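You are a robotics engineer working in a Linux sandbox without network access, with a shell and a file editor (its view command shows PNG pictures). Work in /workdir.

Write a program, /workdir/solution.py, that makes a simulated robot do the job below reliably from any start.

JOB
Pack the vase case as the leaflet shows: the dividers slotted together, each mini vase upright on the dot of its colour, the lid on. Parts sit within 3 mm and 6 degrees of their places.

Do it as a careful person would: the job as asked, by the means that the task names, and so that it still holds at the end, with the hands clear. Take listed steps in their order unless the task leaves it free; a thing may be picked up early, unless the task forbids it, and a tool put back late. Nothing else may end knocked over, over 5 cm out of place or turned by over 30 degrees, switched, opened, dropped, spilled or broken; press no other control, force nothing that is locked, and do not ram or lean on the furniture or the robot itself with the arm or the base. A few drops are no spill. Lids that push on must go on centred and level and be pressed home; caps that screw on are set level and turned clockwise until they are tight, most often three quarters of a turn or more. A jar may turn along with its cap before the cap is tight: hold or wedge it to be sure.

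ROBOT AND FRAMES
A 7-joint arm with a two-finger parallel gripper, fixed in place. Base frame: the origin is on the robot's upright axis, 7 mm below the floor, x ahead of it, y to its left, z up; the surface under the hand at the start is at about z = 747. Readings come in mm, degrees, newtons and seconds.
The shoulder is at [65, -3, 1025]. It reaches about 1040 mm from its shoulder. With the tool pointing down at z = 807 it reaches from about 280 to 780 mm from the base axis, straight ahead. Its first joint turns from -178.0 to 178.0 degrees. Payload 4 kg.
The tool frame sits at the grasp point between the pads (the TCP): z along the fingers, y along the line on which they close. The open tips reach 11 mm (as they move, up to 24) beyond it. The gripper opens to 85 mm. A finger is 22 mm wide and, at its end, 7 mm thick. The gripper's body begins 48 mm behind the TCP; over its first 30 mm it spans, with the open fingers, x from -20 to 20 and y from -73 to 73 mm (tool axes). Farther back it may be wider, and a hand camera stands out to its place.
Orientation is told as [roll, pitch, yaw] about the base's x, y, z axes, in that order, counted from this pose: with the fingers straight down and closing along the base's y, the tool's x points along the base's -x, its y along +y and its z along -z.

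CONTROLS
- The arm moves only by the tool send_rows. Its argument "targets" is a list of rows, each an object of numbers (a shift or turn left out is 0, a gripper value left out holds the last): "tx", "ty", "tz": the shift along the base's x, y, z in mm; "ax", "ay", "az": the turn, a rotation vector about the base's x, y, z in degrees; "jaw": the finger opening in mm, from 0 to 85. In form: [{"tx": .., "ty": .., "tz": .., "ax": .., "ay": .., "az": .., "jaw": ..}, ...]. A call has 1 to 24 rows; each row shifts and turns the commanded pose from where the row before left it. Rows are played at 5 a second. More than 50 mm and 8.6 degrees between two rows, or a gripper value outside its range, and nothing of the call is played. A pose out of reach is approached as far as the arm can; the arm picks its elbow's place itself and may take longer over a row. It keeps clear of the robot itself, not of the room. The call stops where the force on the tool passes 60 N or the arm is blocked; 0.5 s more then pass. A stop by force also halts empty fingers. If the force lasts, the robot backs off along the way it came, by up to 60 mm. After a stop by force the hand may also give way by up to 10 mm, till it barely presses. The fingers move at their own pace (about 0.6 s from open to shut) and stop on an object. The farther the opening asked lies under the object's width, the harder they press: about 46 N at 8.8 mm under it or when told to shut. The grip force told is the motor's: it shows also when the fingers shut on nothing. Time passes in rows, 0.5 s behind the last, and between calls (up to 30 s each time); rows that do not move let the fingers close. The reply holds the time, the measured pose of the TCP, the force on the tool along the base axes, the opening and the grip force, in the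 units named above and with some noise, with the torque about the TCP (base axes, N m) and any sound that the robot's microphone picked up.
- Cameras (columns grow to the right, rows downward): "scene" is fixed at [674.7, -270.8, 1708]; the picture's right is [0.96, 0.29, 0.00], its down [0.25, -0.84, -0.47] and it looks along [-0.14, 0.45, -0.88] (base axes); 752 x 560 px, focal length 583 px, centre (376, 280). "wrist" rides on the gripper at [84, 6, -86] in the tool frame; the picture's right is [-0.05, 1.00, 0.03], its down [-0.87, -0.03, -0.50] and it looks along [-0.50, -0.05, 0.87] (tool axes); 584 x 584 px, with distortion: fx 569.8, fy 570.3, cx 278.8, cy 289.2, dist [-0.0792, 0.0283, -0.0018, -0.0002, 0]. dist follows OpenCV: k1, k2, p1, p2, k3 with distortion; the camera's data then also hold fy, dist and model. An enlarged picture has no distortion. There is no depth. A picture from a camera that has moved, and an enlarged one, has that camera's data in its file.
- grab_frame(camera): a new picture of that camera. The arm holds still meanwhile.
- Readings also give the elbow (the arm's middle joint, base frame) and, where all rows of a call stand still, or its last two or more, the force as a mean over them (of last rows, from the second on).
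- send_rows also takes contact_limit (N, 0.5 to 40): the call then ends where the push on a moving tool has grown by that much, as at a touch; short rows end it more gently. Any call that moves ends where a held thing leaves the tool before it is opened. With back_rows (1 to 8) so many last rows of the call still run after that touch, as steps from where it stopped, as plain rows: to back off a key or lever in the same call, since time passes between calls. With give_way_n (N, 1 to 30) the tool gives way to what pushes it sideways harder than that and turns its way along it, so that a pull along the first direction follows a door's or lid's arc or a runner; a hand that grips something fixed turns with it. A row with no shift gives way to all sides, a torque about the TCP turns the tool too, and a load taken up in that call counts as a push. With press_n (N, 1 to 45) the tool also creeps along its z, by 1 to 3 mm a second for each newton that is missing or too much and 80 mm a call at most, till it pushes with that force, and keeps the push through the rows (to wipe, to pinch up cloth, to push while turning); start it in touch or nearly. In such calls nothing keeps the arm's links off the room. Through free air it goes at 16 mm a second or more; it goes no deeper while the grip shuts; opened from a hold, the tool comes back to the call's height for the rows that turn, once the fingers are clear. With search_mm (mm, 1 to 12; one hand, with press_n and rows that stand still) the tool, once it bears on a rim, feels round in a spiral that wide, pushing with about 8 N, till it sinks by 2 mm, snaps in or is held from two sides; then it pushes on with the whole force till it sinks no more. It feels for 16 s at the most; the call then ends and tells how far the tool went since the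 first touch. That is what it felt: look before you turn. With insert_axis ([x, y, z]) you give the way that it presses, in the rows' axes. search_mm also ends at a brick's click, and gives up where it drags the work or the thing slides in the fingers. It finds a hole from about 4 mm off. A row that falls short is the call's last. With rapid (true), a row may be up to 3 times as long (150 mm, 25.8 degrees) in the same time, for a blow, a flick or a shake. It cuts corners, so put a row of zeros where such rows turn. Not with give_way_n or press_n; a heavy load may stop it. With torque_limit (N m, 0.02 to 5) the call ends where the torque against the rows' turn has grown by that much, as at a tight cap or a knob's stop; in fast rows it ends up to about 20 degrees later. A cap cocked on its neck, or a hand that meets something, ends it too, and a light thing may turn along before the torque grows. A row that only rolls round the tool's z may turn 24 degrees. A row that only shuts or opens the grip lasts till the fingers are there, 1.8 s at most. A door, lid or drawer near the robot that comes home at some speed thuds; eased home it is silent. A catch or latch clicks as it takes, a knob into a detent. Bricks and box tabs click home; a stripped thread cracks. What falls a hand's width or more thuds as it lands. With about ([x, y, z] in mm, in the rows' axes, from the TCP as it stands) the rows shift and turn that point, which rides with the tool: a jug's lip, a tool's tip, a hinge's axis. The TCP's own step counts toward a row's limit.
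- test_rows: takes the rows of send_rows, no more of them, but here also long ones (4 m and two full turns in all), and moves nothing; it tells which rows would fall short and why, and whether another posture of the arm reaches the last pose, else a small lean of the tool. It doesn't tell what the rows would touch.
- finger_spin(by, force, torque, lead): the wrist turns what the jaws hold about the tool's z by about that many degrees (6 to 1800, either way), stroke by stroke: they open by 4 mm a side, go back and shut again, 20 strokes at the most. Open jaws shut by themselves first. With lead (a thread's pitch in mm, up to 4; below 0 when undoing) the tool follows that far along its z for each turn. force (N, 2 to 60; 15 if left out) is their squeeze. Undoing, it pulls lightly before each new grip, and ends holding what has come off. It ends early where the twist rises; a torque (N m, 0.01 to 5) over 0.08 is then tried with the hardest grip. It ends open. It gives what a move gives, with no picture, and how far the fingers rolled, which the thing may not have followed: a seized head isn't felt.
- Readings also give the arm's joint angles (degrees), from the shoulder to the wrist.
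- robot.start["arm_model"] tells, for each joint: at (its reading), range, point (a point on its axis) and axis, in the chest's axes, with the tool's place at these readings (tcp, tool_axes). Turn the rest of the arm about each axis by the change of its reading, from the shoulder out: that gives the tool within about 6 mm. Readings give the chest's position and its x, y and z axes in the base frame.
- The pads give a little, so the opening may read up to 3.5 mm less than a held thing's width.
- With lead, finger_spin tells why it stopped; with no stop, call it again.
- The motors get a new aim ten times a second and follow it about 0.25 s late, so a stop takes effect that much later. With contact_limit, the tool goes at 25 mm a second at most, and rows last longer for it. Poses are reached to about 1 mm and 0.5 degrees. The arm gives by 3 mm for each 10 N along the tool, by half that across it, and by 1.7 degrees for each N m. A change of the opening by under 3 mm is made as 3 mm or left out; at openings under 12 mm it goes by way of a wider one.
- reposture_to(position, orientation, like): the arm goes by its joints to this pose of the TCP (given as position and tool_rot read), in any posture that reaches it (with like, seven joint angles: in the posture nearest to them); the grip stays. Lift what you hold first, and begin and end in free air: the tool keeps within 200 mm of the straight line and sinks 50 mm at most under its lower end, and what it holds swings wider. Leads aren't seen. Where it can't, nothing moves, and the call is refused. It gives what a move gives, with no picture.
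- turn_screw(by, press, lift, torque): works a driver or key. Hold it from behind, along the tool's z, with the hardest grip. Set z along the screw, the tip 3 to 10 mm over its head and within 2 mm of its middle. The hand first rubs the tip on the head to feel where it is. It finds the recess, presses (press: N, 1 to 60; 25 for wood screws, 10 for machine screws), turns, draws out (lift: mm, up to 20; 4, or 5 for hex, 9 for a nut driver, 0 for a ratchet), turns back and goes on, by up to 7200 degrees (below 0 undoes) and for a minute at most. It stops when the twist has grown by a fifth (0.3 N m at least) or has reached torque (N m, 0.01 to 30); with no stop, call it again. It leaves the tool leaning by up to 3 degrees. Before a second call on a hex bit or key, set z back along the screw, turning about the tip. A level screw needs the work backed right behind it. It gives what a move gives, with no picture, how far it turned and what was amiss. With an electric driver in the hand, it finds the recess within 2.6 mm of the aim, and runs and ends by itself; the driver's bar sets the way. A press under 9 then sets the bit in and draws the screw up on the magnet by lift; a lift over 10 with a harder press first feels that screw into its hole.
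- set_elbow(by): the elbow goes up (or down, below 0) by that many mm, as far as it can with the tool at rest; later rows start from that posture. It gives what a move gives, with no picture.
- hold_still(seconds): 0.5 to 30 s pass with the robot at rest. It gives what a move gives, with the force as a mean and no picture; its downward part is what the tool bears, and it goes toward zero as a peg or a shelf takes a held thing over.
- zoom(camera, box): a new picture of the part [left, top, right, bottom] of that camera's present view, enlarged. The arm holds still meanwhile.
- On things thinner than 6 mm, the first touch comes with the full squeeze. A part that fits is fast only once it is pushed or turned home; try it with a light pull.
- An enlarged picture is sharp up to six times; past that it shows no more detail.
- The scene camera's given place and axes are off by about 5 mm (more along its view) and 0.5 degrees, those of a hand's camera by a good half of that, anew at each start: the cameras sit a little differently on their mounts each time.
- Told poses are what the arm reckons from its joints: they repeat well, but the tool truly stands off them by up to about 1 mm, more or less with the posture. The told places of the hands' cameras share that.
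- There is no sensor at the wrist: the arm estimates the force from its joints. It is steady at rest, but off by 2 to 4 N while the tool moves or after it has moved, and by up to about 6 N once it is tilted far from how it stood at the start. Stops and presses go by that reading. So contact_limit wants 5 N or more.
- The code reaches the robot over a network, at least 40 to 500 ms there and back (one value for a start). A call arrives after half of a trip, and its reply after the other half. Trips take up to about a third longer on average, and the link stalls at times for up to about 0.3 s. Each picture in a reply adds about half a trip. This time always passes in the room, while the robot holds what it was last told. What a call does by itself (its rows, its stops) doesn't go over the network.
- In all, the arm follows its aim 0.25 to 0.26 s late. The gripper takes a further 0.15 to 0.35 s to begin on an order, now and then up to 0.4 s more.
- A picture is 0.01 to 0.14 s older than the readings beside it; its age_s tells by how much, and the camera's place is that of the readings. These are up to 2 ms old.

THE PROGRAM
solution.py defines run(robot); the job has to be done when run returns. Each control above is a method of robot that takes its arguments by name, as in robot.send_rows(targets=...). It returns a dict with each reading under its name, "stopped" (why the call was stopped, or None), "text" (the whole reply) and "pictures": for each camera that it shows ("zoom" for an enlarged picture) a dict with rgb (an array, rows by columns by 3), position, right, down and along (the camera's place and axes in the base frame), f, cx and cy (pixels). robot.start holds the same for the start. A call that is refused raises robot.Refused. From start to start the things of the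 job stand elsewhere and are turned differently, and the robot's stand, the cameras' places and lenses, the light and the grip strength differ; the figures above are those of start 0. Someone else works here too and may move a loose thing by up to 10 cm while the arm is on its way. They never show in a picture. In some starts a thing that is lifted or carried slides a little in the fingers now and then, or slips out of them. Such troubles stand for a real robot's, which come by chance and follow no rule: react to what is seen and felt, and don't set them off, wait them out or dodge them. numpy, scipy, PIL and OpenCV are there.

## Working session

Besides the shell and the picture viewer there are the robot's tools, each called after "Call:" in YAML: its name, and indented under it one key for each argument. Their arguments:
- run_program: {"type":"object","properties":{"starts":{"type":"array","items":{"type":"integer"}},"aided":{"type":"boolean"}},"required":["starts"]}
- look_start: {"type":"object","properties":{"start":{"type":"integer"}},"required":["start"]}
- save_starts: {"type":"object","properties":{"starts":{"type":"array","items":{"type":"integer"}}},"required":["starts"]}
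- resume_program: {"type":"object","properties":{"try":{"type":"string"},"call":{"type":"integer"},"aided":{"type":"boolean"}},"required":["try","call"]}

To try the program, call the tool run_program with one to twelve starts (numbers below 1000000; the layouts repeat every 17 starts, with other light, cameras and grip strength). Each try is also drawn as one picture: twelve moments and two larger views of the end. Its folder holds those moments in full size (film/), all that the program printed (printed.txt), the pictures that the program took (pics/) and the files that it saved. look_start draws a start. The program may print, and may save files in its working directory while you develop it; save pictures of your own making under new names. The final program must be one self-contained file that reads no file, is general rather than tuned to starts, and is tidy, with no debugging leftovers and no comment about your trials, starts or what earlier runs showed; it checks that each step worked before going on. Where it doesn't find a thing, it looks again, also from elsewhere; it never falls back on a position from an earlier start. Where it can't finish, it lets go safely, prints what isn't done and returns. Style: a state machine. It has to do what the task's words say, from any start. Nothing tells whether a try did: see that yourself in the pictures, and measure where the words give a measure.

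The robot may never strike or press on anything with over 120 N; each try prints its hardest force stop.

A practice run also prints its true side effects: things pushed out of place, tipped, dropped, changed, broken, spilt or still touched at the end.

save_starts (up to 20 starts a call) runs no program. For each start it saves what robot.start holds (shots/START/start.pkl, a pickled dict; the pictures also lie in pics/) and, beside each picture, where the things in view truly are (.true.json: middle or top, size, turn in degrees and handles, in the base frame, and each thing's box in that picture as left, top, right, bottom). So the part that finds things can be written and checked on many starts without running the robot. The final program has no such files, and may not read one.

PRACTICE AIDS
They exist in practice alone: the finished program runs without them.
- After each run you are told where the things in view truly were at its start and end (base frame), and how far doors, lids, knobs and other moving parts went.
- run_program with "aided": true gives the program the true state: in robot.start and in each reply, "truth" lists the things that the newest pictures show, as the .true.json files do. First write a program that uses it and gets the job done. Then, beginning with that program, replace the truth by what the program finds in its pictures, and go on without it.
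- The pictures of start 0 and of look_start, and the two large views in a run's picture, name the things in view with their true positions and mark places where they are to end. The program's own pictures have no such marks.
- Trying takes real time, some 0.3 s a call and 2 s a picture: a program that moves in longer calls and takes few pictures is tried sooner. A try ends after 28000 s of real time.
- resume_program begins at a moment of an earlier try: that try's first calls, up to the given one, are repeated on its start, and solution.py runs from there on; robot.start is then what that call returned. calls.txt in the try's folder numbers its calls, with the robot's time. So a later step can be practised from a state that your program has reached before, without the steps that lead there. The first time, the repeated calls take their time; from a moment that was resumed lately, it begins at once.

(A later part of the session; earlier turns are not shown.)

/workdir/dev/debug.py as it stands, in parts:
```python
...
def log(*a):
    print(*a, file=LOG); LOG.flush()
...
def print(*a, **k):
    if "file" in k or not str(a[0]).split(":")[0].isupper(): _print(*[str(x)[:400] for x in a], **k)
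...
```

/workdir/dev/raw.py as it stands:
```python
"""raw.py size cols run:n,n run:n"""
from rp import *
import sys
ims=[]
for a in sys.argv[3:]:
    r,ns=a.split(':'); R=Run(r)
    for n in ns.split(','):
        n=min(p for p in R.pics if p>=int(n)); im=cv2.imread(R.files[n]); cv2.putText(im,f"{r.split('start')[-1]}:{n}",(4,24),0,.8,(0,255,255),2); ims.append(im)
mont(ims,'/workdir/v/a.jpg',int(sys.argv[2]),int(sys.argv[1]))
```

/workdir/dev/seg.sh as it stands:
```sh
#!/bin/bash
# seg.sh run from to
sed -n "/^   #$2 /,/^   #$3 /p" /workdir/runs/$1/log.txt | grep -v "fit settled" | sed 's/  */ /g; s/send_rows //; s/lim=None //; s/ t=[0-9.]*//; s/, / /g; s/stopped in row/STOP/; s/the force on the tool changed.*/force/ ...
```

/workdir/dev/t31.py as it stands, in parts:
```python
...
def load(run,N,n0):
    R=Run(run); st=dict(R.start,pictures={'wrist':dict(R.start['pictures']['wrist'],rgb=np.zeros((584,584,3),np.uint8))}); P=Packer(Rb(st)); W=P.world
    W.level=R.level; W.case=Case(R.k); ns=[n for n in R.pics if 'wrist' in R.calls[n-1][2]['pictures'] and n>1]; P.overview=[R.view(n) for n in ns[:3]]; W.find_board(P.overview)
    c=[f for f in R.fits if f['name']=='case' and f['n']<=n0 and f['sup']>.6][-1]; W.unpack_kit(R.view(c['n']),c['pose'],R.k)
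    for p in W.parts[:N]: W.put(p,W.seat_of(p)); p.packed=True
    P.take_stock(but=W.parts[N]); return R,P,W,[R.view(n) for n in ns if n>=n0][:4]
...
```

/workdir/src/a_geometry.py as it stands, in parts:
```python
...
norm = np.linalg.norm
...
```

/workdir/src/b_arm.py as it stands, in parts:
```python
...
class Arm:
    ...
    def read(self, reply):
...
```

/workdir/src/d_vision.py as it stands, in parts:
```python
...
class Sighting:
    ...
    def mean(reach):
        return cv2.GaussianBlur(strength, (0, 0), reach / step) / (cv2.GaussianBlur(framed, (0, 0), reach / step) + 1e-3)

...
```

View /workdir/v/a.jpg

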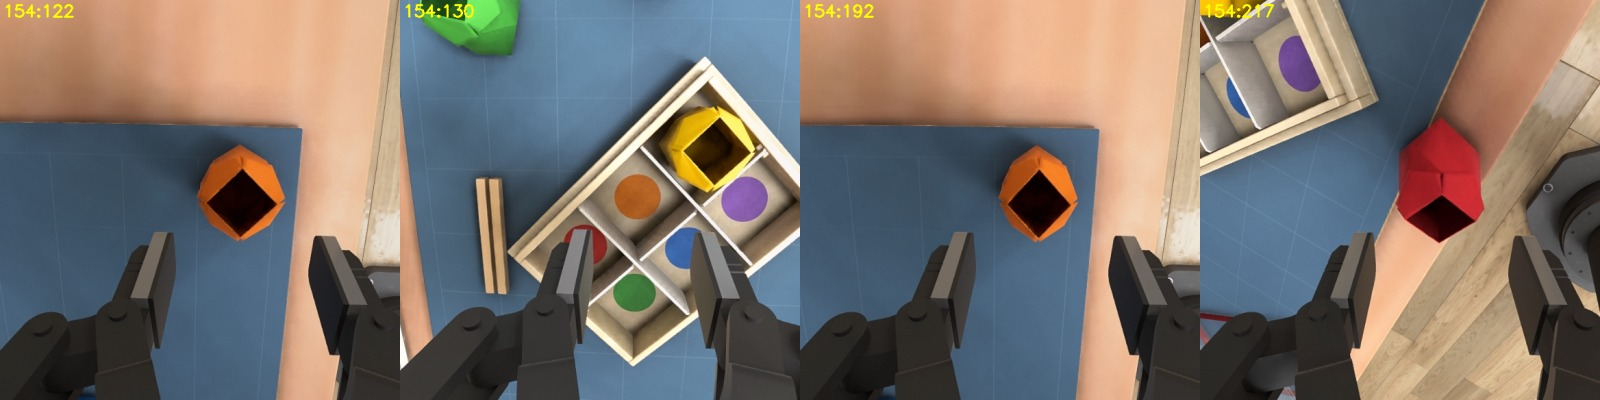

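```bash
cd /workdir && wc -l dev/g1.py dev/g2.py dev/grip_base.py; cat dev/g1.py dev/g2.py | cut -c1-220; tail -25 dev/grip_base.py | cut -c1-200; for d in runs/01[4-9]_* runs/020_*; do echo "== $d"; head -c 1500 $d/printed.txt; done
```

```text
  11 dev/g1.py
  32 dev/g2.py
  30 dev/grip_base.py
  73 total
def run(robot):
    def opn(w): robot.send_rows(targets=[dict(jaw=w+17)])
    def deep(w,i): go(robot,[w-5.2]*2); opn(w)
    def mid(w,i): go(robot,[w-3.2]*2); opn(w)
    def shallow(w,i): go(robot,[w-1.7]*2); opn(w)
    def light(w,i): go(robot,[w+1-.35*(i%8)]); opn(w-12)
    for (arm,w),(f,n) in zip(stations(robot),((deep,50),(mid,50),(shallow,40),(light,24))):
        print('w',round(w,1),file=OUT)
        try:
            for i in range(n): print(f.__name__,end=': ',file=OUT); f(w,i); print(file=OUT,flush=True)
        except Cracked: print(file=OUT)

import pickle
OUT=open('o.txt','w')
def say(*a): print(*a,file=OUT,flush=True)
def run(robot):
    np.set_printoptions(suppress=True,precision=1)
    P=Packer(robot); arm=P.arm; T=robot.start['truth']; c=[t for t in T if t['name']=='vase case'][0]; k=c['size'][0]/171.5; level=c['foot_top_z'][0]
    W=P.world; W.level=level; W.case=Case(k); W.find_board([View(robot.start['pictures']['scene'])])
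    arm.measure_strength(); say('F',arm.strength,k)
    others=[np.array(t['centre']) for t in T if 'board' not in t['name']]
    room=ndimage.distance_transform_edt(W.bare)*5; room[norm(W.grid[...,:2],axis=-1)>700]=0; spot=W.grid.reshape(-1,3)[room.argmax()]; say(spot,room.max())
    t=[t for t in T if 'divider' in t['name'] and t['size'][0]<120][0]; say(t)
    pose=shift([*t['centre'][:2],t['foot_top_z'][0]])@turn(Z*t['yaw'])
    best=lambda c:min((p for p in c if arm.reaches(p)),key=lambda p:abs(arm.posture(p)[6]))
    tool=best([pose@pinch((0,0,29*k),r,0,15,2) for r in (0,180)])
    arm.jaw=13; arm.move(shift(Z*70)@tool); arm.move(tool,stride=8); arm.set_jaw(0); arm.move(shift(Z*70)@tool,stride=8)
    over=shift((spot-place_of(pose))*[1,1,0]+Z*70)@tool@turn(X*15); arm.move(over); arm.set_jaw(40); arm.set_jaw(40)
    def see():
        r=robot.grab_frame(camera='wrist'); ts=[t for t in r['truth'] if 'divider' in t['name']]
        t=min(ts,key=lambda t:norm(np.array(t['centre'])-spot)); say(t); return t
    t=see()
    flat=shift([*t['centre'][:2],level])@turn(Z*t['yaw']); w=29*k
    tool=best([flat@turn(Z*r)@pinch((-20,0,0),0,0,0,w) for r in (0,180)])
    arm.jaw=w+8; arm.move(shift(Z*30)@tool); see(); say('feel',arm.feel(shift(-Z*4)@tool,stride=1.5),arm.pose[2,3]-tool[2,3],arm.force,fingertip(w)-fingertip(w+8))
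    tool=shift(Z*(arm.pose[2,3]-tool[2,3]+.9))@tool; arm.play([tool,tool])
    def lift(name):
        say(name,arm.jaw,arm.opening,arm.squeeze,arm.force); r=arm.play(arm.line(tool,shift(Z*25)@tool,4)); say(r,arm.opening,arm.squeeze); see(); arm.play(arm.line(arm.aim,tool,4)); arm.set_jaw(w+6)
    arm.close_lightly(w); lift('light')
    for d in (1.5,3,6,12):
        r=robot.send_rows(targets=[dict(jaw=w-d)]); arm.jaw=w-d; arm.read(r); say(r.get('heard'),r['stopped']); lift(d)
        if r.get('heard'): break
    arm.move(shift(Z*70)@tool)
        P=shift([*t['centre'][:2],t['foot_top_z'][0]])@turn(Z*t['yaw'])
        others=[np.array(u['centre']) for u in T if u is not t and 'board' not in u['name']]
        c=[P@pinch(Z*(29*k+12),r,0,9,43*k) for r in (45,135,225,315)]
        c=[p for p in c if arm.reaches(p) and arm.reaches(shift(Z*70)@p)]
        if not c: continue
        p=max(c,key=lambda p:min(norm((apply(p,Y*s*40)-o)[:2]) for s in(-1,1) for o in others)-.05*abs(arm.posture(p)[6]))
        arm.jaw=60; arm.move(shift(Z*70)@p); arm.move(p,stride=10)
        yield arm,43*k
        arm.set_jaw(60); arm.aim=arm.pose.copy(); arm.move(shift(Z*70)@p,stride=10)
OUT=open('o.txt','w')
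class Cracked(Exception): pass
def go(robot,jaws,move=0,**k):
    r=robot.send_rows(targets=[dict(jaw=float(w),tz=move*(-1)**i) for i,w in enumerate(jaws)],**k)
    print(f"{r['gripper_width']}/{r['finger_force']:.0f}{'!' if r.get('heard') else ''}{'S' if r['stopped'] else ''}",end=' ',file=OUT,flush=True)
    if r.get('heard'): print(file=OUT); raise Cracked
    return r
def run(robot):
    todo=iter(trials())
    for arm,w in stations(robot):
        print('VASE',round(w,1),file=OUT)
        try:
            for name,f in todo:
                print(name,end=': ',file=OUT); f(robot,w); print(file=OUT,flush=True)
            return
        except Cracked: pass
== runs/014_start13
== runs/015_start13
== runs/016_start13
== runs/017_start13
== runs/018_start8
== runs/019_start0
== runs/019_start13
== runs/020_start102
== runs/020_start105
== runs/020_start106
== runs/020_start108
== runs/020_start111
== runs/020_start113
```

```bash
cd /workdir && for d in runs/01[4-9]_* runs/020_*; do echo "== $d"; cat $d/o.txt | tr '\n' ';' | sed 's/deep: /d:/g; s/mid: /m:/g; s/shallow: /s:/g; s/light: /l:/g; s/ ;/;/g' | cut -c1-900; echo; done | cut -c1-900 | head -20; for d in runs/020_*; do echo "== $d"; python - $d <<'E'
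import sys,re,collections
D=collections.defaultdict(list)
for l in open(sys.argv[1]+'/o.txt'):
    if ':' in l: D[l.split(':')[0]].append(l.split(':')[1].strip())
for k,v in D.items():
    f=[int(re.findall(r'/(\d+)',x)[0]) for x in v]; w=[float(x.split('/')[0]) for x in v]
    print(' ',k,len(v),'F',min(f),max(f),'w',min(w),max(w),[x for x in v if '!' in x or 'S' in x][:4])
E
done
```

```text
== runs/014_start13
44.0 47.6/0 44.0/0 41.2/12  61.2/0;44.75 48.0/0 45.2/0 42.0/9 40.8/16 60.4/0;45.5 48.4/0 45.6/0 43.2/2 40.0/0!crackS 60.8/0;46.25 50.0/0 46.8/0 42.8/0 40.0/0 60.8/0;44.0 46.8/0 43.6/0 40.8/0  60.8/0;44.75 47.6/1 44.4/0 41.6/0 38.8/2 60.8/0;45.5 48.8/0 45.6/0 42.8/0 39.6/0 60.8/0;46.25 49.6/0 46.4/0 43.6/0 40.4/0 60.4/0;44.0 47.6/0 44.8/0 40.4/0  60.8/0;44.75 47.6/0 44.4/0 41.6/0 38.8/1 60.8/0;45.5 48.8/0 45.6/0 42.8/0 39.6/0 60.4/0;46.25 49.6/0 46.8/1 43.6/0 39.6/0 60.8/0;44.0 47.6/1 43.6/0 40.8/0  60.8/0;44.75 47.6/0 44.8/0 41.6/0 39.2/1 60.8/0;45.5 48.8/0 45.6/0 42.8/1 39.6/0 60.8/0;46.25 49.6/0 46.8/0 43.6/0 39.6/0 60.8/1;44.0 47.6/0 43.6/0 40.8/0  60.8/0;44.75 47.6/1 44.8/0 42.0/0 39.2/1 60.8/0;45.5 48.8/0 46.0/0 42.8/0 39.2/1 60.8/0;46.25 50.0/0 46.0/0 42.8/0 40.0/0 60.8/0;44.0 46.8/0 44.0/0 40.8/0  60.8/0;44.75 48.0/0 44.8/0 42.0/0 39.2/0 60.8/0;45.5 48.8/0 46.0/0 42.8/0 39.6/0 60.

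== runs/015_start13
VASE 43.4;move1: 40.4/18 40.4/19;move2: 41.2/14 41.2/15;move3: 38.4/1!S;VASE 43.4;move4: 38.0/0!S;VASE 43.4;move1: 40.8/15 40.8/14;move2: 39.6/3S 40.4/10;move3: 40.0/15 40.0/14;move4: 40.0/13 40.0/13;move1: 40.0/13 40.0/13;move2: 37.6/0!S;VASE 43.4;move3: 40.8/15 40.8/15;move4: 39.6/24 39.6/25;move1: 40.8/14 40.8/14;move2: 39.6/0!S;VASE 43.4;move3: 38.8/0!S;

== runs/016_start13
VASE 43.4;one1.5: 42.0/9;one2.5: 42.4/7;two1.5: 42.0/8;two2.5: 41.6/11;far2.5: 42.0/9;one3.5: 42.0/9;one1.5: 42.8/4;one2.5: 41.6/11;two1.5: 42.0/10;two2.5: 42.4/7;far2.5: 41.6/11;one3.5: 41.2/13;one1.5: 43.2/3;one2.5: 41.6/10;two1.5: 42.0/8;two2.5: 41.6/10;far2.5: 42.4/6;one3.5: 40.4/0!S;VASE 43.4;one1.5: 43.2/2;one2.5: 42.4/7;two1.5: 43.2/0;two2.5: 41.6/1;far2.5: 41.6/1;one3.5: 41.2/2;one1.5: 42.4/0;one2.5: 41.6/1;two1.5: 42.4/0;two2.5: 41.6/0;far2.5: 41.6/0;one3.5: 40.8/4;one1.5: 42.0/0;one2.5: 41.2/1;two1.5: 42.0/0;two2.5: 41.2/2;far2.5: 41.2/1;one3.5: 40.8/2;one1.5: 42.4/0;one2.5: 41.6/0;two1.5: 42.4/0;two2.5: 41.6/0;far2.5: 41.6/0;one3.5: 41.2/2;one1.5: 41.6/0;one2.5: 41.2/2;two1.5: 41.6/0;two2.5: 41.2/2;far2.5: 41.2/1;one3.5: 40.8/3;one1.5: 42.0/0;one2.5: 41.2/1;two1.5: 42.0/0;two2.5: 41.2/0;far2.5: 41.6/1;one3.5: 40.8/2;one1.5: 42.4/0;one2.5: 41.6/0;two1.5: 42.4/0;two2.5: 41.6/0;f

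== runs/017_start13
l:43.6/1;l:43.2/3;l:43.6/2;l:43.6/1;l:43.6/1;l:43.6/2;l:43.2/3;l:43.2/2;l:43.6/2;l:43.6/1;l:43.6/1;l:43.2/3;l:44.0/0;l:43.6/2;l:43.6/2;l:43.2/3;l:43.6/1;l:43.2/2;l:43.6/1;l:43.6/2;l:43.6/1;l:43.6/1;l:43.2/2;l:43.6/2;l:43.6/2;l:43.6/1;l:43.6/1;l:43.2/3;l:44.0/1;l:43.2/2;l:43.6/1;l:43.6/2;l:43.6/1;l:43.6/1;l:43.2/2;l:43.6/2;l:43.6/2;l:43.6/2;l:43.6/1;l:43.2/2;l:44.0/0;l:43.6/2;l:43.6/2;l:43.2/3;l:43.6/1;l:43.2/2;l:43.6/1;l:43.6/2;l:43.6/2;l:43.6/1;l:43.2/3;l:43.2/2;l:43.6/2;l:43.6/1;l:43.6/1;l:43.2/3;l:43.6/3;l:43.6/2;l:43.6/1;l:43.2/4;ramp: 42.8/4;ramp: 42.8/12S;ramp: 41.6/12;ramp: 41.6/10;ramp: 42.8/4;ramp: 49.6/2S;ramp: 41.2/12;ramp: 41.6/9;ramp: 42.8/4;ramp: 41.6/9;ramp: 42.8/4;ramp: 41.6/10;ramp: 41.6/11;ramp: 42.8/4;ramp: 41.6/10;ramp: 41.6/11;ramp: 41.6/11;ramp: 41.6/9;ramp: 41.6/10;ramp: 42.8/5;ramp: 42.8/12S;ramp: 42.8/5;ramp: 41.6/0!S;;spin: 29.1 crack '263.0]\nchest position: [0

== runs/018_start8
w 41.6;d:39.7/16;d:39.7/16;d:39.7/16;d:39.7/15;d:39.7/16;d:39.7/15;d:39.7/16;d:39.7/16;d:39.7/16;d:39.7/15;d:39.7/16;d:39.7/15;d:39.7/16;d:39.7/16;d:39.7/16;d:39.7/16;d:39.7/16;d:39.7/16;d:39.7/15;d:39.7/16;d:39.7/16;d:39.7/16;d:39.7/16;d:39.7/16;d:39.7/16;d:39.7/16;d:39.7/16;d:39.7/15;d:39.7/15;d:39.7/15;d:39.7/15;d:39.7/16;d:39.7/15;d:39.7/16;d:39.7/16;d:39.7/16;d:39.7/15;d:39.7/16;d:39.7/15;d:39.7/16;d:39.7/16;d:39.7/16;d:39.7/16;d:39.7/15;d:39.7/16;d:39.7/15;d:39.7/15;d:39.7/16;d:39.7/16;d:39.7/16;w 41.6;m:40.3/9;m:40.3/8;m:40.6/8;m:40.6/8;m:40.6/8;m:40.6/8;m:40.6/8;m:40.6/8;m:40.6/8;m:40.6/8;m:40.6/7;m:40.6/8;m:40.6/7;m:40.6/8;m:40.6/8;m:40.6/7;m:40.6/7;m:40.6/8;m:40.6/8;m:40.6/8;m:40.6/8;m:40.6/8;m:40.6/7;m:40.6/8;m:40.6/7;m:40.6/8;m:40.6/8;m:40.6/8;m:40.6/8;m:40.6/8;m:40.6/8;m:40.6/8;m:40.6/7;m:40.6/8;m:40.6/8;m:40.6/8;m:40.6/8;m:40.6/8;m:40.6/8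;m:40.6/8;m:40.6/8;m:40.6/8;m:40.6/8

== runs/019_start0
F 37.3 0.9970845481049563;[460. 365. 756.] 100.4987562112089;{'name': 'short divider', 'centre': [444.0, 452.0, 770.0], 'size': [99.0, 2.0, 29.0], 'yaw': 117.0, 'tilt': 0, 'foot_top_z': [756.0, 785.0]};{'name': 'short divider', 'centre': [465.0, 366.0, 757.0], 'size': [99.0, 2.0, 29.0], 'yaw': 117.0, 'tilt': 90, 'foot_top_z': [756.0, 758.0]};{'name': 'short divider', 'centre': [465.0, 366.0, 757.0], 'size': [99.0, 2.0, 29.0], 'yaw': 117.0, 'tilt': 90, 'foot_top_z': [756.0, 758.0]};feel True -0.7979677968243095 [ 0.3  2.1 -0.1] 0.7770133398631529;light 25.115451895043716 24.8 0.4 [ 0.5  1.2 -1.6];None 24.8 0.1;{'name': 'short divider', 'centre': [468.0, 368.0, 757.0], 'size': [99.0, 2.0, 29.0], 'yaw': 116.0, 'tilt': 90, 'foot_top_z': [756.0, 758.0]};None None;1.5 27.41545189504373 28.0 0.9 [2.2 2.9 2.3];None 27.6 0.0;{'name': 'short divider', 'centre': [466.0, 367.0, 757.0], 'size': [99.0

== runs/019_start13
F 72.4 1.0087463556851313;[560. 355. 758.] 85.58621384311846;{'name': 'short divider', 'centre': [280.0, 604.0, 772.0], 'size': [100.0, 2.0, 29.0], 'yaw': 140.0, 'tilt': 0, 'foot_top_z': [758.0, 787.0]};{'name': 'short divider', 'centre': [543.0, 334.0, 759.0], 'size': [100.0, 2.0, 29.0], 'yaw': 140.0, 'tilt': 90, 'foot_top_z': [758.0, 759.0]};{'name': 'short divider', 'centre': [543.0, 334.0, 759.0], 'size': [100.0, 2.0, 29.0], 'yaw': 140.0, 'tilt': 90, 'foot_top_z': [758.0, 759.0]};feel True -1.7710411856834298 [-2.1 -1.1  2.5] 0.7894679669260896;light 28.1536443148688 28.8 4.0 [-2.5 -0.6  1.9];None 28.8 4.3;{'name': 'short divider', 'centre': [542.0, 334.0, 783.0], 'size': [100.0, 2.0, 29.0], 'yaw': 140.0, 'tilt': 90, 'foot_top_z': [782.0, 784.0]};None None;1.5 27.753644314868808 29.1 7.6 [-1.  -0.2  1.3];None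 29.1 8.0;{'name': 'short divider', 'centre': [542.0, 333.0, 784.0], 'size':
== runs/020_start102
== runs/020_start105
== runs/020_start106
== runs/020_start108
== runs/020_start111
== runs/020_start113cat: runs/020_start102/o.txt: No such file or directory
cat: runs/020_start105/o.txt: No such file or directory
cat: runs/020_start106/o.txt: No such file or directory
cat: runs/020_start108/o.txt: No such file or directory
cat: runs/020_start111/o.txt: No such file or directory
cat: runs/020_start113/o.txt: No such file or directory
Traceback (most recent call last):
  File "<stdin>", line 3, in <module>
FileNotFoundError: [Errno 2] No such file or directory: 'runs/020_start102/o.txt'
Traceback (most recent call last):
  File "<stdin>", line 3, in <module>
FileNotFoundError: [Errno 2] No such file or directory: 'runs/020_start105/o.txt'
Traceback (most recent call last):
  File "<stdin>", line 3, in <module>
FileNotFoundError: [Errno 2] No such file or directory: 'runs/020_start106/o.txt'
Traceback (most recent call last):
  File "<stdin>", line 3, in <module>
FileNotFoundError: [Errno 2] No such file or directory: 'runs/020_start108/o.txt'
Traceback (most recent call last):
  File "<stdin>", line 3, in <module>
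FileNotFoundError: [Errno 2] No such file or directory: 'runs/020_start111/o.txt'
Traceback (most recent call last):
  File "<stdin>", line 3, in <module>
FileNotFoundError: [Errno 2] No such file or directory: 'runs/020_start113/o.txt'
```

```bash
cd /workdir && cat > dev/t36.py <<'E'
"""empty finger force readings, and light grips while carrying"""
import glob,pickle,re,sys,numpy as np
E=[]
for d in sorted(glob.glob('/workdir/runs/0[2-9][0-9]_start*')):
    try: st,C=pickle.load(open(d+'/calls.pkl','rb'))
    except Exception: continue
    e=[r['finger_force'] for n,k,r in C if n=='send_rows' and not isinstance(r,str) and k['targets'][-1]['jaw']>55]
    if len(e)>30: E.append((np.mean(e),max(e)))
    l=[(k['targets'][-1]['jaw'],r['finger_force']) for n,k,r in C if n=='send_rows' and not isinstance(r,str) and 39.6<k['targets'][-1]['jaw']<45 and len(k['targets'])>3]
    if len(l)>8 and np.median([f for j,f in l])<5 and int(d.split('/')[-1][:3])>=int(sys.argv[1]): print(d.split('/')[-1],' '.join(f'{f:.1f}' for j,f in l)[:200])
print(np.percentile(np.array(E),[0,50,90,100],axis=0).round(2).tolist())
E
python dev/t36.py 20; dev/seg.sh 038_start159 185 203 120 | grep -v "fit refit\|follow\|confirm"; dev/seg.sh 038_start159 258 263 120; dev/seg.sh 038_start155 33 36 120;  dev/seg.sh 038_start155 143 147 120
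```

```text
022_start121 0.2 0.0 0.0 0.1 0.1 0.0 0.0 0.1 0.1 0.1 0.1 0.2 0.1 0.0 0.1 0.0 0.1 0.0 0.0 0.1 0.0 0.2 0.0 0.1
022_start8 3.2 2.8 2.9 3.7 2.9 2.4 2.2 2.0 2.1 2.3 1.7 2.7 2.5 2.3 3.3 3.0 2.2 3.1 2.4 3.9 2.2 2.2 2.6 3.2 2.9 3.0 2.5 2.2 2.3 2.3 3.3 1.7 2.6 2.4 2.3 2.5 2.5 2.0 2.7 3.0 2.2 2.5 2.0 2.0 2.1 2.3 2.6 2.7 1.8 2.7 
027_start13 7.4 7.1 6.9 7.6 7.1 7.2 2.7 2.2 3.0 2.8 3.1 3.0 2.9 3.5 1.9 1.9 1.9 2.0 2.7 2.8 2.8 2.9 3.2 3.8 2.6 3.8
027_start8 3.2 3.5 2.7 3.6 2.7 3.2 2.9 3.1 3.1 3.1 2.6 3.4 2.8 2.3 2.6 2.9 3.5 3.0 1.9 3.4 3.5 3.1 2.4 2.1 3.0 2.8
038_start159 1.6 2.1 2.4 2.4 2.0 2.3 2.5 3.8 2.6 2.6 2.2 2.5 2.6 3.1 2.0 2.2 2.0 2.9 2.4 2.7 2.4 2.9 6.6 6.5 7.2 6.4 2.3 2.6 2.4 2.7
[[0.05, 0.1], [0.06, 0.2], [0.07, 0.2], [0.07, 0.3]]
 #185 n=1 p=[693.3 -9.0 808.0] r=[-0.1 0.1 148.8] F=[2.1 0.5 1.0] w=42.3 2.6N 
 #186 n=4 p=[693.3 -9.3 828.0] r=[-0.1 0.1 148.8] F=[1.5 0.9 -1.6] w=42.3 2.0N 
 plan [ 0. 0. 54.28] pitch 0 w 43.1 bank 0.0 True [505.73 248.74 758.86]
CARRY orange vase cpu 37
 #187 n=24 p=[505.3 248.4 875.5] r=[0.1 -0.1 -79.9] F=[2.1 0.2 0.6] w=42.3 2.3N 
 #188 pic 39
 load orange est [ 0.09 -0.32 -0.33] [ 0.08 -1.21 0.2 ] sup 0.97 true [-0.53 0.42 0.28] 0 /1.4 
 = orange vase [505.24 247.81 821.56] ERR [-0.84 0.48 0.61] yaw 0.8 lean 1.4/0
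 = case [520.01 269.27 752.73] ERR [ 0.01 0.26 -0.78] yaw -0.0 lean 0.0/0
SEAT orange vase cpu 38
 #189 n=3 p=[506.2 247.8 871.1] r=[-0.1 1.1 -79.9] F=[2.6 0.7 2.3] w=42.3 2.8N 
 #190 n=24 lim=6.0 p=[506.0 247.7 834.7] r=[-0.1 1.1 -79.9] F=[0.6 -1.0 1.2] w=42.3 2.5N 
 #191 n=16 lim=6.0 p=[506.2 247.9 813.0] r=[0.0 1.1 -79.9] F=[0.1 1.9 4.6] w=42.3 3.8N 
 #192 pic 40
 load orange est [-0.97 -0.4 -0.62] [-0.02 -2.61 0.24] sup 0.96 true [-0.16 -0.19 -0.34] 0 /1.6 
 #193 n=2 p=[506.6 248.2 814.6] r=[-0.1 2.4 -79.9] F=[1.4 0.7 1.6] w=42.3 2.3N 
 #194 n=2 lim=6.0 p=[506.7 248.4 812.0] r=[-0.1 2.4 -79.8] F=[2.5 -0.6 4.1] w=42.3 2.7N 
 #195 n=1 lim=6.0 p=[506.7 248.4 811.7] r=[0.0 2.4 -79.8] F=[1.7 -1.1 6.2] w=42.3 3.5N 
 #196 pic 41
 load orange est [-1.25 -0.34 -1.73] [-0.03 -3.93 0.42] sup 0.97 true [-0.43 0.24 -1.3 ] 0 /1.6 
 #197 n=2 p=[506.2 247.8 813.7] r=[-0.1 3.8 -79.8] F=[1.9 2.1 1.0] w=42.3 2.8N 
 #198 n=2 lim=6.0 p=[506.2 247.7 811.3] r=[-0.1 3.7 -79.8] F=[1.4 1.2 6.1] w=42.3 3.5N 
 #199 n=1 lim=6.0 p=[506.3 247.7 810.9] r=[0.0 3.8 -79.8] F=[0.3 0.5 8.8] w=42.3 3.7N 
 #200 pic 42
 load orange est [-1.57 -0.41 -2.69] [-0.03 -5.33 0.52] sup 0.97 true [-1.45 -0.12 -2.14] 0 /1.7 
 TROUBLE #200 seat: the orange vase does not line up with its place
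 seated [-1.41 1.59 0.01] [ 1.25 1.14 -0.28]
RECOVER orange vase cpu 39
 #201 n=1 p=[506.3 247.8 810.9] r=[0.0 3.7 -79.8] F=[0.6 0.6 7.4] w=42.3 3.3N 
 #202 n=1 p=[506.4 247.8 810.9] r=[0.0 3.7 -79.8] F=[0.8 0.7 7.3] w=42.3 2.9N 
 #203 n=1 p=[506.4 247.8 810.9] r=[0.0 3.7 -79.8] F=[0.7 0.6 7.2] w=42.3 3.4N 
 #258 n=1 p=[703.6 332.5 808.9] r=[0.0 15.0 163.1] F=[-0.5 0.9 2.3] w=42.3 2.6N 
 #259 n=1 p=[703.6 332.5 808.9] r=[0.0 15.0 163.1] F=[-0.5 0.8 2.2] w=42.3 2.4N 
 #260 n=4 p=[704.1 332.6 829.0] r=[0.0 15.0 163.1] F=[1.0 0.7 -2.0] w=42.3 2.6N 
 plan [-3.33 3.33 55.6 ] pitch 15 w 43.1 bank 0.0 True [547.15 220.1 758.79]
CARRY red vase cpu 45
 #261 n=21 p=[695.6 326.4 886.6] r=[0.6 14.0 169.7] F=[2.0 0.9 1.0] w=42.3 3.1N STOP 5: the held thing left the tool; th
 TROUBLE #261 carry: the arm did not arrive: STOP 5: the held thing left the tool; the commanded pose
 = red vase [708.62 331.12 752.86] ERR [-0.38 0.12 -1.09] yaw 0.4 lean 0.0/0
 = case [520.53 269.38 752.75] ERR [-0.47 0.39 -0.77] yaw -0.1 lean 0.0/0
RECOVER red vase cpu 45
 #262 n=1 p=[695.7 326.6 886.5] r=[0.6 14.0 169.7] F=[1.9 0.9 1.1] w=42.3 2.1N 
 #263 n=1 p=[695.7 326.6 886.5] r=[0.6 14.0 169.7] F=[1.9 0.8 1.0] w=42.3 2.2N 
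 #33 n=1 p=[526.3 363.4 789.9] r=[0.1 0.0 131.6] F=[-0.6 0.5 0.9] w=2.2 63.7N 
 #34 n=4 p=[526.5 362.7 809.9] r=[0.0 0.1 131.6] F=[0.0 0.0 0.0] w=0.0 54.0N STOP 4: the held thing left the tool; the c
 TROUBLE #34 grasp: the arm did not arrive: STOP 4: the held thing left the tool; the commanded pose
 plan [12. -0. 37.34] pitch 0 w 2.0 bank 0.0 True [436.31 295.8 758.85]
RECOVER long divider cpu 24
 #35 n=1 p=[526.4 362.7 809.9] r=[0.1 0.0 131.6] F=[0.0 0.0 0.0] w=0.0 53.9N 
 #36 n=1 p=[526.4 362.7 809.9] r=[0.1 0.1 131.6] F=[0.0 0.0 0.0] w=7.9 0.1N 
 #143 n=1 p=[624.6 -93.1 797.8] r=[0.1 -0.1 173.9] F=[-0.7 -0.4 1.9] w=38.9 10.0N 
 #144 n=4 p=[624.4 -93.2 817.7] r=[0.0 -0.1 173.9] F=[-2.0 -0.5 1.1] w=38.9 9.6N 
 plan [ 0. 0. 53.45] pitch 0 w 41.5 bank 0.0 True [456.02 278.16 758.55]
CARRY orange vase cpu 58
 #145 n=23 p=[545.0 80.8 883.6] r=[0.3 0.2 175.9] F=[-0.2 0.0 0.7] w=36.4 0.1N STOP 13: the held thing left the tool; th
 TROUBLE #145 carry: the arm did not arrive: STOP 13: the held thing left the tool; the commanded pos
 = orange vase [624.55 -93.06 744.17] ERR [-0.45 -0.06 -1.75] yaw -0.3 lean 0.0/0
 = case [438.11 294.35 752.75] ERR [ 0.11 -0.65 -1.36] yaw -0.1 lean 0.0/0
RECOVER orange vase cpu 58
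 #146 n=1 p=[545.0 81.1 883.9] r=[0.2 0.1 175.9] F=[0.1 -0.7 0.7] w=36.4 0.0N 
 #147 n=1 p=[545.0 81.1 883.8] r=[0.2 0.1 175.9] F=[0.0 -0.6 0.7] w=36.4 0.2N 
```

```bash
cd /workdir && cat > dev/t37.py <<'E'
"""where dropped things came to lie"""
import glob,pickle,re,sys,numpy as np
for d in sorted(glob.glob('/workdir/runs/0[1-9][0-9]_start*')):
    if int(d.split('/')[-1][:3])<int(sys.argv[1]): continue
    try: st,C=pickle.load(open(d+'/calls.pkl','rb')); log=open(d+'/log.txt').read()
    except Exception: continue
    for m in re.finditer(r'TROUBLE #(\d+) (\w+): (DROP|.*held thing left).*\n(?:.*\n){0,4}RECOVER (.*) cpu',log):
        n=int(m[1]); r=C[n-1][2]; key=(m[4].split()*2)[-2]
        if C[n][2]['finger_force']>1 and C[n][2]['gripper_width']>1: continue
        for _,k,q in C[n:n+80]:
            ts=[t for t in (q.get('truth') or []) if key in t['name'] and 'board' not in t['name']] if not isinstance(q,str) and q['pictures'] else []
            if ts:
                t=min(ts,key=lambda t:np.linalg.norm(np.array(t['centre'][:2])-r['position'][:2])); c=[t for t in st['truth'] if t['name']=='vase case']; z=c[0]['foot_top_z'][0] if c else 750
                print(d.split('/')[-1].replace('start',''),n,m[2],'inj' if m[3]=='DROP' else 'NAT',key,'h',round(r['position'][2]-z),'moved',np.round(np.array(t['centre'][:2])-r['position'][:2]),'z',t['centre'][2]-z,'tilt',t['tilt']); break
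E
python dev/t37.py 10
```

```text
011_0 234 carry NAT blue h 129 moved [ 47. -15.] z 27.0 tilt 0
011_2 83 grasp NAT short h 57 moved [-15.  18.] z 14.0 tilt 0
013_10 86 carry NAT short h 60 moved [ 19. -17.] z 14.0 tilt 0
013_12 37 carry NAT long h 116 moved [-32.  -4.] z 34.0 tilt 12
020_113 104 grasp NAT short h 58 moved [ 17. -19.] z 14.0 tilt 0
021_104 37 carry inj long h 120 moved [  0. -10.] z 23.0 tilt 85
021_104 148 carry inj short h 120 moved [-10.  21.] z 33.0 tilt 90
021_104 277 carry inj red h 112 moved [-4. -1.] z 20.0 tilt 92
021_104 379 carry inj blue h 132 moved [-0.  0.] z 26.0 tilt 0
021_104 443 carry inj lid h 148 moved [ 2. -0.] z 30.0 tilt 0
021_107 37 carry inj long h 114 moved [ -8. -21.] z 21.0 tilt 93
021_107 127 carry inj short h 119 moved [-21. -12.] z 1.0 tilt 90
021_109 37 carry inj long h 122 moved [24.  6.] z 25.0 tilt 76
021_109 85 carry inj short h 118 moved [ 12. -23.] z 21.0 tilt 7
021_109 105 carry NAT short h 120 moved [-12.  24.] z 20.0 tilt 6
021_109 156 carry inj short h 121 moved [ 25. -19.] z 1.0 tilt 90
021_109 233 carry inj yellow h 133 moved [-7.  8.] z 38.0 tilt 56
021_114 35 carry NAT long h 121 moved [ 12. -21.] z 20.0 tilt 92
021_114 131 carry inj short h 116 moved [-21. -15.] z 14.0 tilt 18
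021_13 37 carry inj long h 121 moved [  1. -13.] z 14.0 tilt 0
021_13 80 carry inj short h 121 moved [-24.  -3.] z 14.0 tilt 0
021_13 123 carry inj short h 122 moved [-31.  -8.] z 11.0 tilt 135
021_8 38 carry inj long h 120 moved [-21.  -7.] z 25.0 tilt 101
021_8 122 carry inj short h 115 moved [  3. -17.] z 14.0 tilt 0
021_8 165 carry inj short h 120 moved [-15. -16.] z 12.0 tilt 75
022_121 79 carry NAT short h 61 moved [ 17. -16.] z 14.0 tilt 0
022_121 243 carry NAT purple h 131 moved [24. 17.] z 20.0 tilt 92
022_13 79 carry NAT short h 115 moved [  8. -26.] z 6.0 tilt 111
022_131 134 grasp NAT short h 36 moved [-28.  26.] z 1.0 tilt 90
035_141 90 carry inj short h 120 moved [-15. -14.] z 1.0 tilt 90
035_142 81 carry inj short h 120 moved [-18.  -6.] z 35.0 tilt 95
035_142 272 carry inj blue h 133 moved [-4. -2.] z 32.0 tilt 0
035_142 312 carry inj lid h 149 moved [ 1. -1.] z 59.0 tilt 3
035_143 38 carry inj long h 121 moved [ -4. -16.] z 21.0 tilt 0
035_143 185 carry inj short h 122 moved [ 39. -28.] z 1.0 tilt 90
035_143 253 push NAT short h 46 moved [-2.  4.] z 1.0 tilt 90
035_143 277 push NAT short h 46 moved [ 23. -41.] z 1.0 tilt 90
035_143 293 push NAT short h 44 moved [ 22. -33.] z 1.0 tilt 90
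035_143 345 push NAT short h 45 moved [ 21. -25.] z 1.0 tilt 90
035_145 37 carry inj long h 116 moved [-10.   8.] z 15.0 tilt 0
035_145 80 carry inj short h 120 moved [-13.  19.] z 5.0 tilt 73
035_145 133 push NAT short h 45 moved [-16.  19.] z 1.0 tilt 90
035_145 251 carry inj short h 117 moved [-21.  -9.] z 33.0 tilt 103
035_145 911 carry inj orange h 132 moved [-1. -0.] z 34.0 tilt 0
035_145 972 carry inj blue h 134 moved [-1. -3.] z 34.0 tilt 0
035_145 1049 carry inj lid h 150 moved [-11.  -5.] z 59.0 tilt 32
038_154 126 grasp NAT orange h 62 moved [ 4. -3.] z 27.0 tilt 0
038_154 222 carry NAT red h 134 moved [-268.  -93.] z -730.0 tilt 92
038_155 34 grasp NAT long h 56 moved [-6.  8.] z 14.0 tilt 0
038_155 145 carry NAT orange h 130 moved [ 20. -60.] z 26.0 tilt 0
```

```bash
cd /workdir && dev/seg.sh 038_start156 241 247 120 | grep -v "fit refit"; for s in 153 155 156 157 158 159 160; do sed -n '/^SEAT lid/,/^RELEASE/p' runs/038_start$s/log.txt | grep "confirm case" | awk '{printf "%s/%s ",$4,$6}'; echo -n "| "; done; cd dev; python raw.py 400 3 038_start156:240,245,258
```

```text
 #241 pic 67
 load lid est [-0.86 -0.26 4.91] [ 0.01 -0.43 -0.01] sup 0.73 true [-0.07 0.8 3.14] 0 /0.4 
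 confirm case sup 0.81 shown 0.77 d [0.2 0.2 0.1] [0. 0. 0.]
 follow case sup 0.81 shown 0.77 d [0.2 0.2 0.1] [0. 0. 0.]
 = lid [435.19 127.5 810.96] ERR [ 0.21 1.31 -1.76] yaw -0.5 lean 0.4/0
 = case [436.04 126.47 748.03] ERR [1.05 0.47 0.25] yaw -0.5 lean 0.0/0
SEAT lid cpu 60
 #242 n=1 p=[436.6 126.9 888.2] r=[-0.1 0.1 134.6] F=[0.3 1.4 -1.4] w=17.1 26.6N 
 #243 n=24 lim=6.0 p=[435.9 126.3 852.6] r=[0.1 0.3 134.6] F=[-0.6 1.6 2.6] w=17.1 26.0N 
 #244 n=4 lim=6.0 p=[436.1 126.3 852.6] r=[0.2 0.2 134.5] F=[-0.8 2.3 0.9] w=17.1 26.2N STOP 4: force
 #245 pic 68
 load lid est [ 0.15 -0.24 4.88] [ 0.01 0.42 -0. ] sup 0.49 true [0.07 0.67 3.39] 1 /0.7 
 confirm case sup 0.58 shown 0.66 d [-0.2 -4. 0.1] [-0. -0. 0.]
 follow case sup 0.58 shown 0.66 d [-0.2 -4. 0.1] [-0. -0. 0.]
 TROUBLE #245 seat: the case is no longer where it was
 seated [0.76 0.51 4.53] [-0.09 -0.72 0.01]
RECOVER lid cpu 60
 #246 n=1 p=[436.2 126.4 852.6] r=[0.2 0.2 134.6] F=[-0.8 2.2 0.6] w=17.1 26.6N 
 #247 n=4 p=[435.9 126.0 882.9] r=[0.1 0.3 134.6] F=[1.1 0.5 -1.1] w=17.1 26.4N 
0.80/0.65 | 0.68/0.54 | 0.58/0.66 0.81/0.78 0.56/0.67 | 0.70/0.67 | 0.67/0.59 | 0.69/0.48 | 0.69/0.67 | 
```

View /workdir/v/a.jpg

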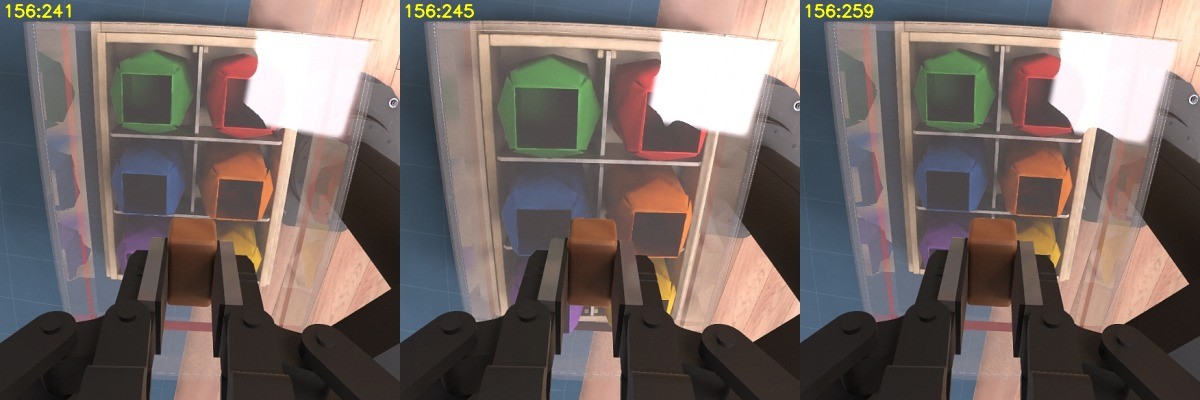

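```bash
cd /workdir && for s in 153 155 156 157 158 159 160; do sed -n '/^SEAT lid/,$p' runs/038_start$s/log.txt | grep -E "lim=(6|15)|seated|sits lid" | sed -E 's/.*lim=([0-9]*).*p=\[[^,]*, [^,]*, ([^]]*)\].*F=\[[^,]*, [^,]*, ([^]]*)\].*N *(stopped)?.*/L\1 z\2 F\3 \4/; s/  */ /g' | tr '\n' ';'; echo; done; grep -h "heard\|click" runs/038_*/calls.txt | sort | uniq -c | head
```

```text
L6 z857.6 F3.3 ;L6 z856.4 F-3.7 stopped;L15 z852.2 F7.8 ; seated [1.4 1.02 0.6 ] [ 0.01 -0.31 -0.02]; sits lid ok 0.53 [ 0.3 0.3 -0.1] [0. 0. 0.2];
L6 z855.0 F0.0 stopped;L6 z845.9 F0.8 ;L6 z845.9 F4.5 ;L15 z845.9 F1.6 stopped; seated [ 0.79 -0.96 -0.65] [-0.02 -0.07 0.49]; sits lid ok 0.65 [ 0.2 -0.1 -0.3] [0. 0. 0.2];
L6 z852.6 F2.6 ;L6 z852.6 F0.9 stopped; seated [0.76 0.51 4.53] [-0.09 -0.72 0.01];L6 z853.5 F1.9 ;L6 z852.5 F-0.5 stopped;L6 z847.0 F-0.2 ;L15 z846.1 F0.0 stopped; seated [ 1.21 0.72 -1.04] [ 0.25 -0.9 0.12]; sits lid ok 0.75 [ 0.6 0.6 -0.2] [-0. -0. 0.2];
L6 z847.8 F-1.7 ;L6 z843.9 F1.9 ;L15 z843.8 F2.4 stopped; seated [ 1.18 0.7 -0.54] [ 0. -0.25 0.19]; sits lid ok 0.60 [ 0.2 -0.3 -0.1] [-0. -0. -0.];
L6 z839.3 F2.3 ;L6 z836.2 F6.1 ;L15 z836.2 F1.6 stopped; seated [-0.39 -0.24 0.11] [-0.08 -0.07 -0.06]; sits lid ok 0.58 [ 0.2 -0.3 -0.2] [-0. 0. 0.3];
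L6 z852.6 F1.5 ;L6 z848.3 F3.7 ;L6 z848.3 F6.9 ;L15 z848.2 F20.3 ; seated [-0.62 -1.4 -0.92] [-0.1 0.16 0.13]; sits lid ok 0.69 [-0.7 -0.6 -0.3] [ 0. 0. -0.];
L6 z872.0 F-2.1 stopped;L6 z846.0 F-0.9 ;L15 z845.5 F10.2 ; seated [ 1.06 -0.99 -0.39] [-0.02 -0.27 -0.06]; sits lid ok 0.63 [ 0.2 0.4 -0.4] [-0. 0. -0.2];
```

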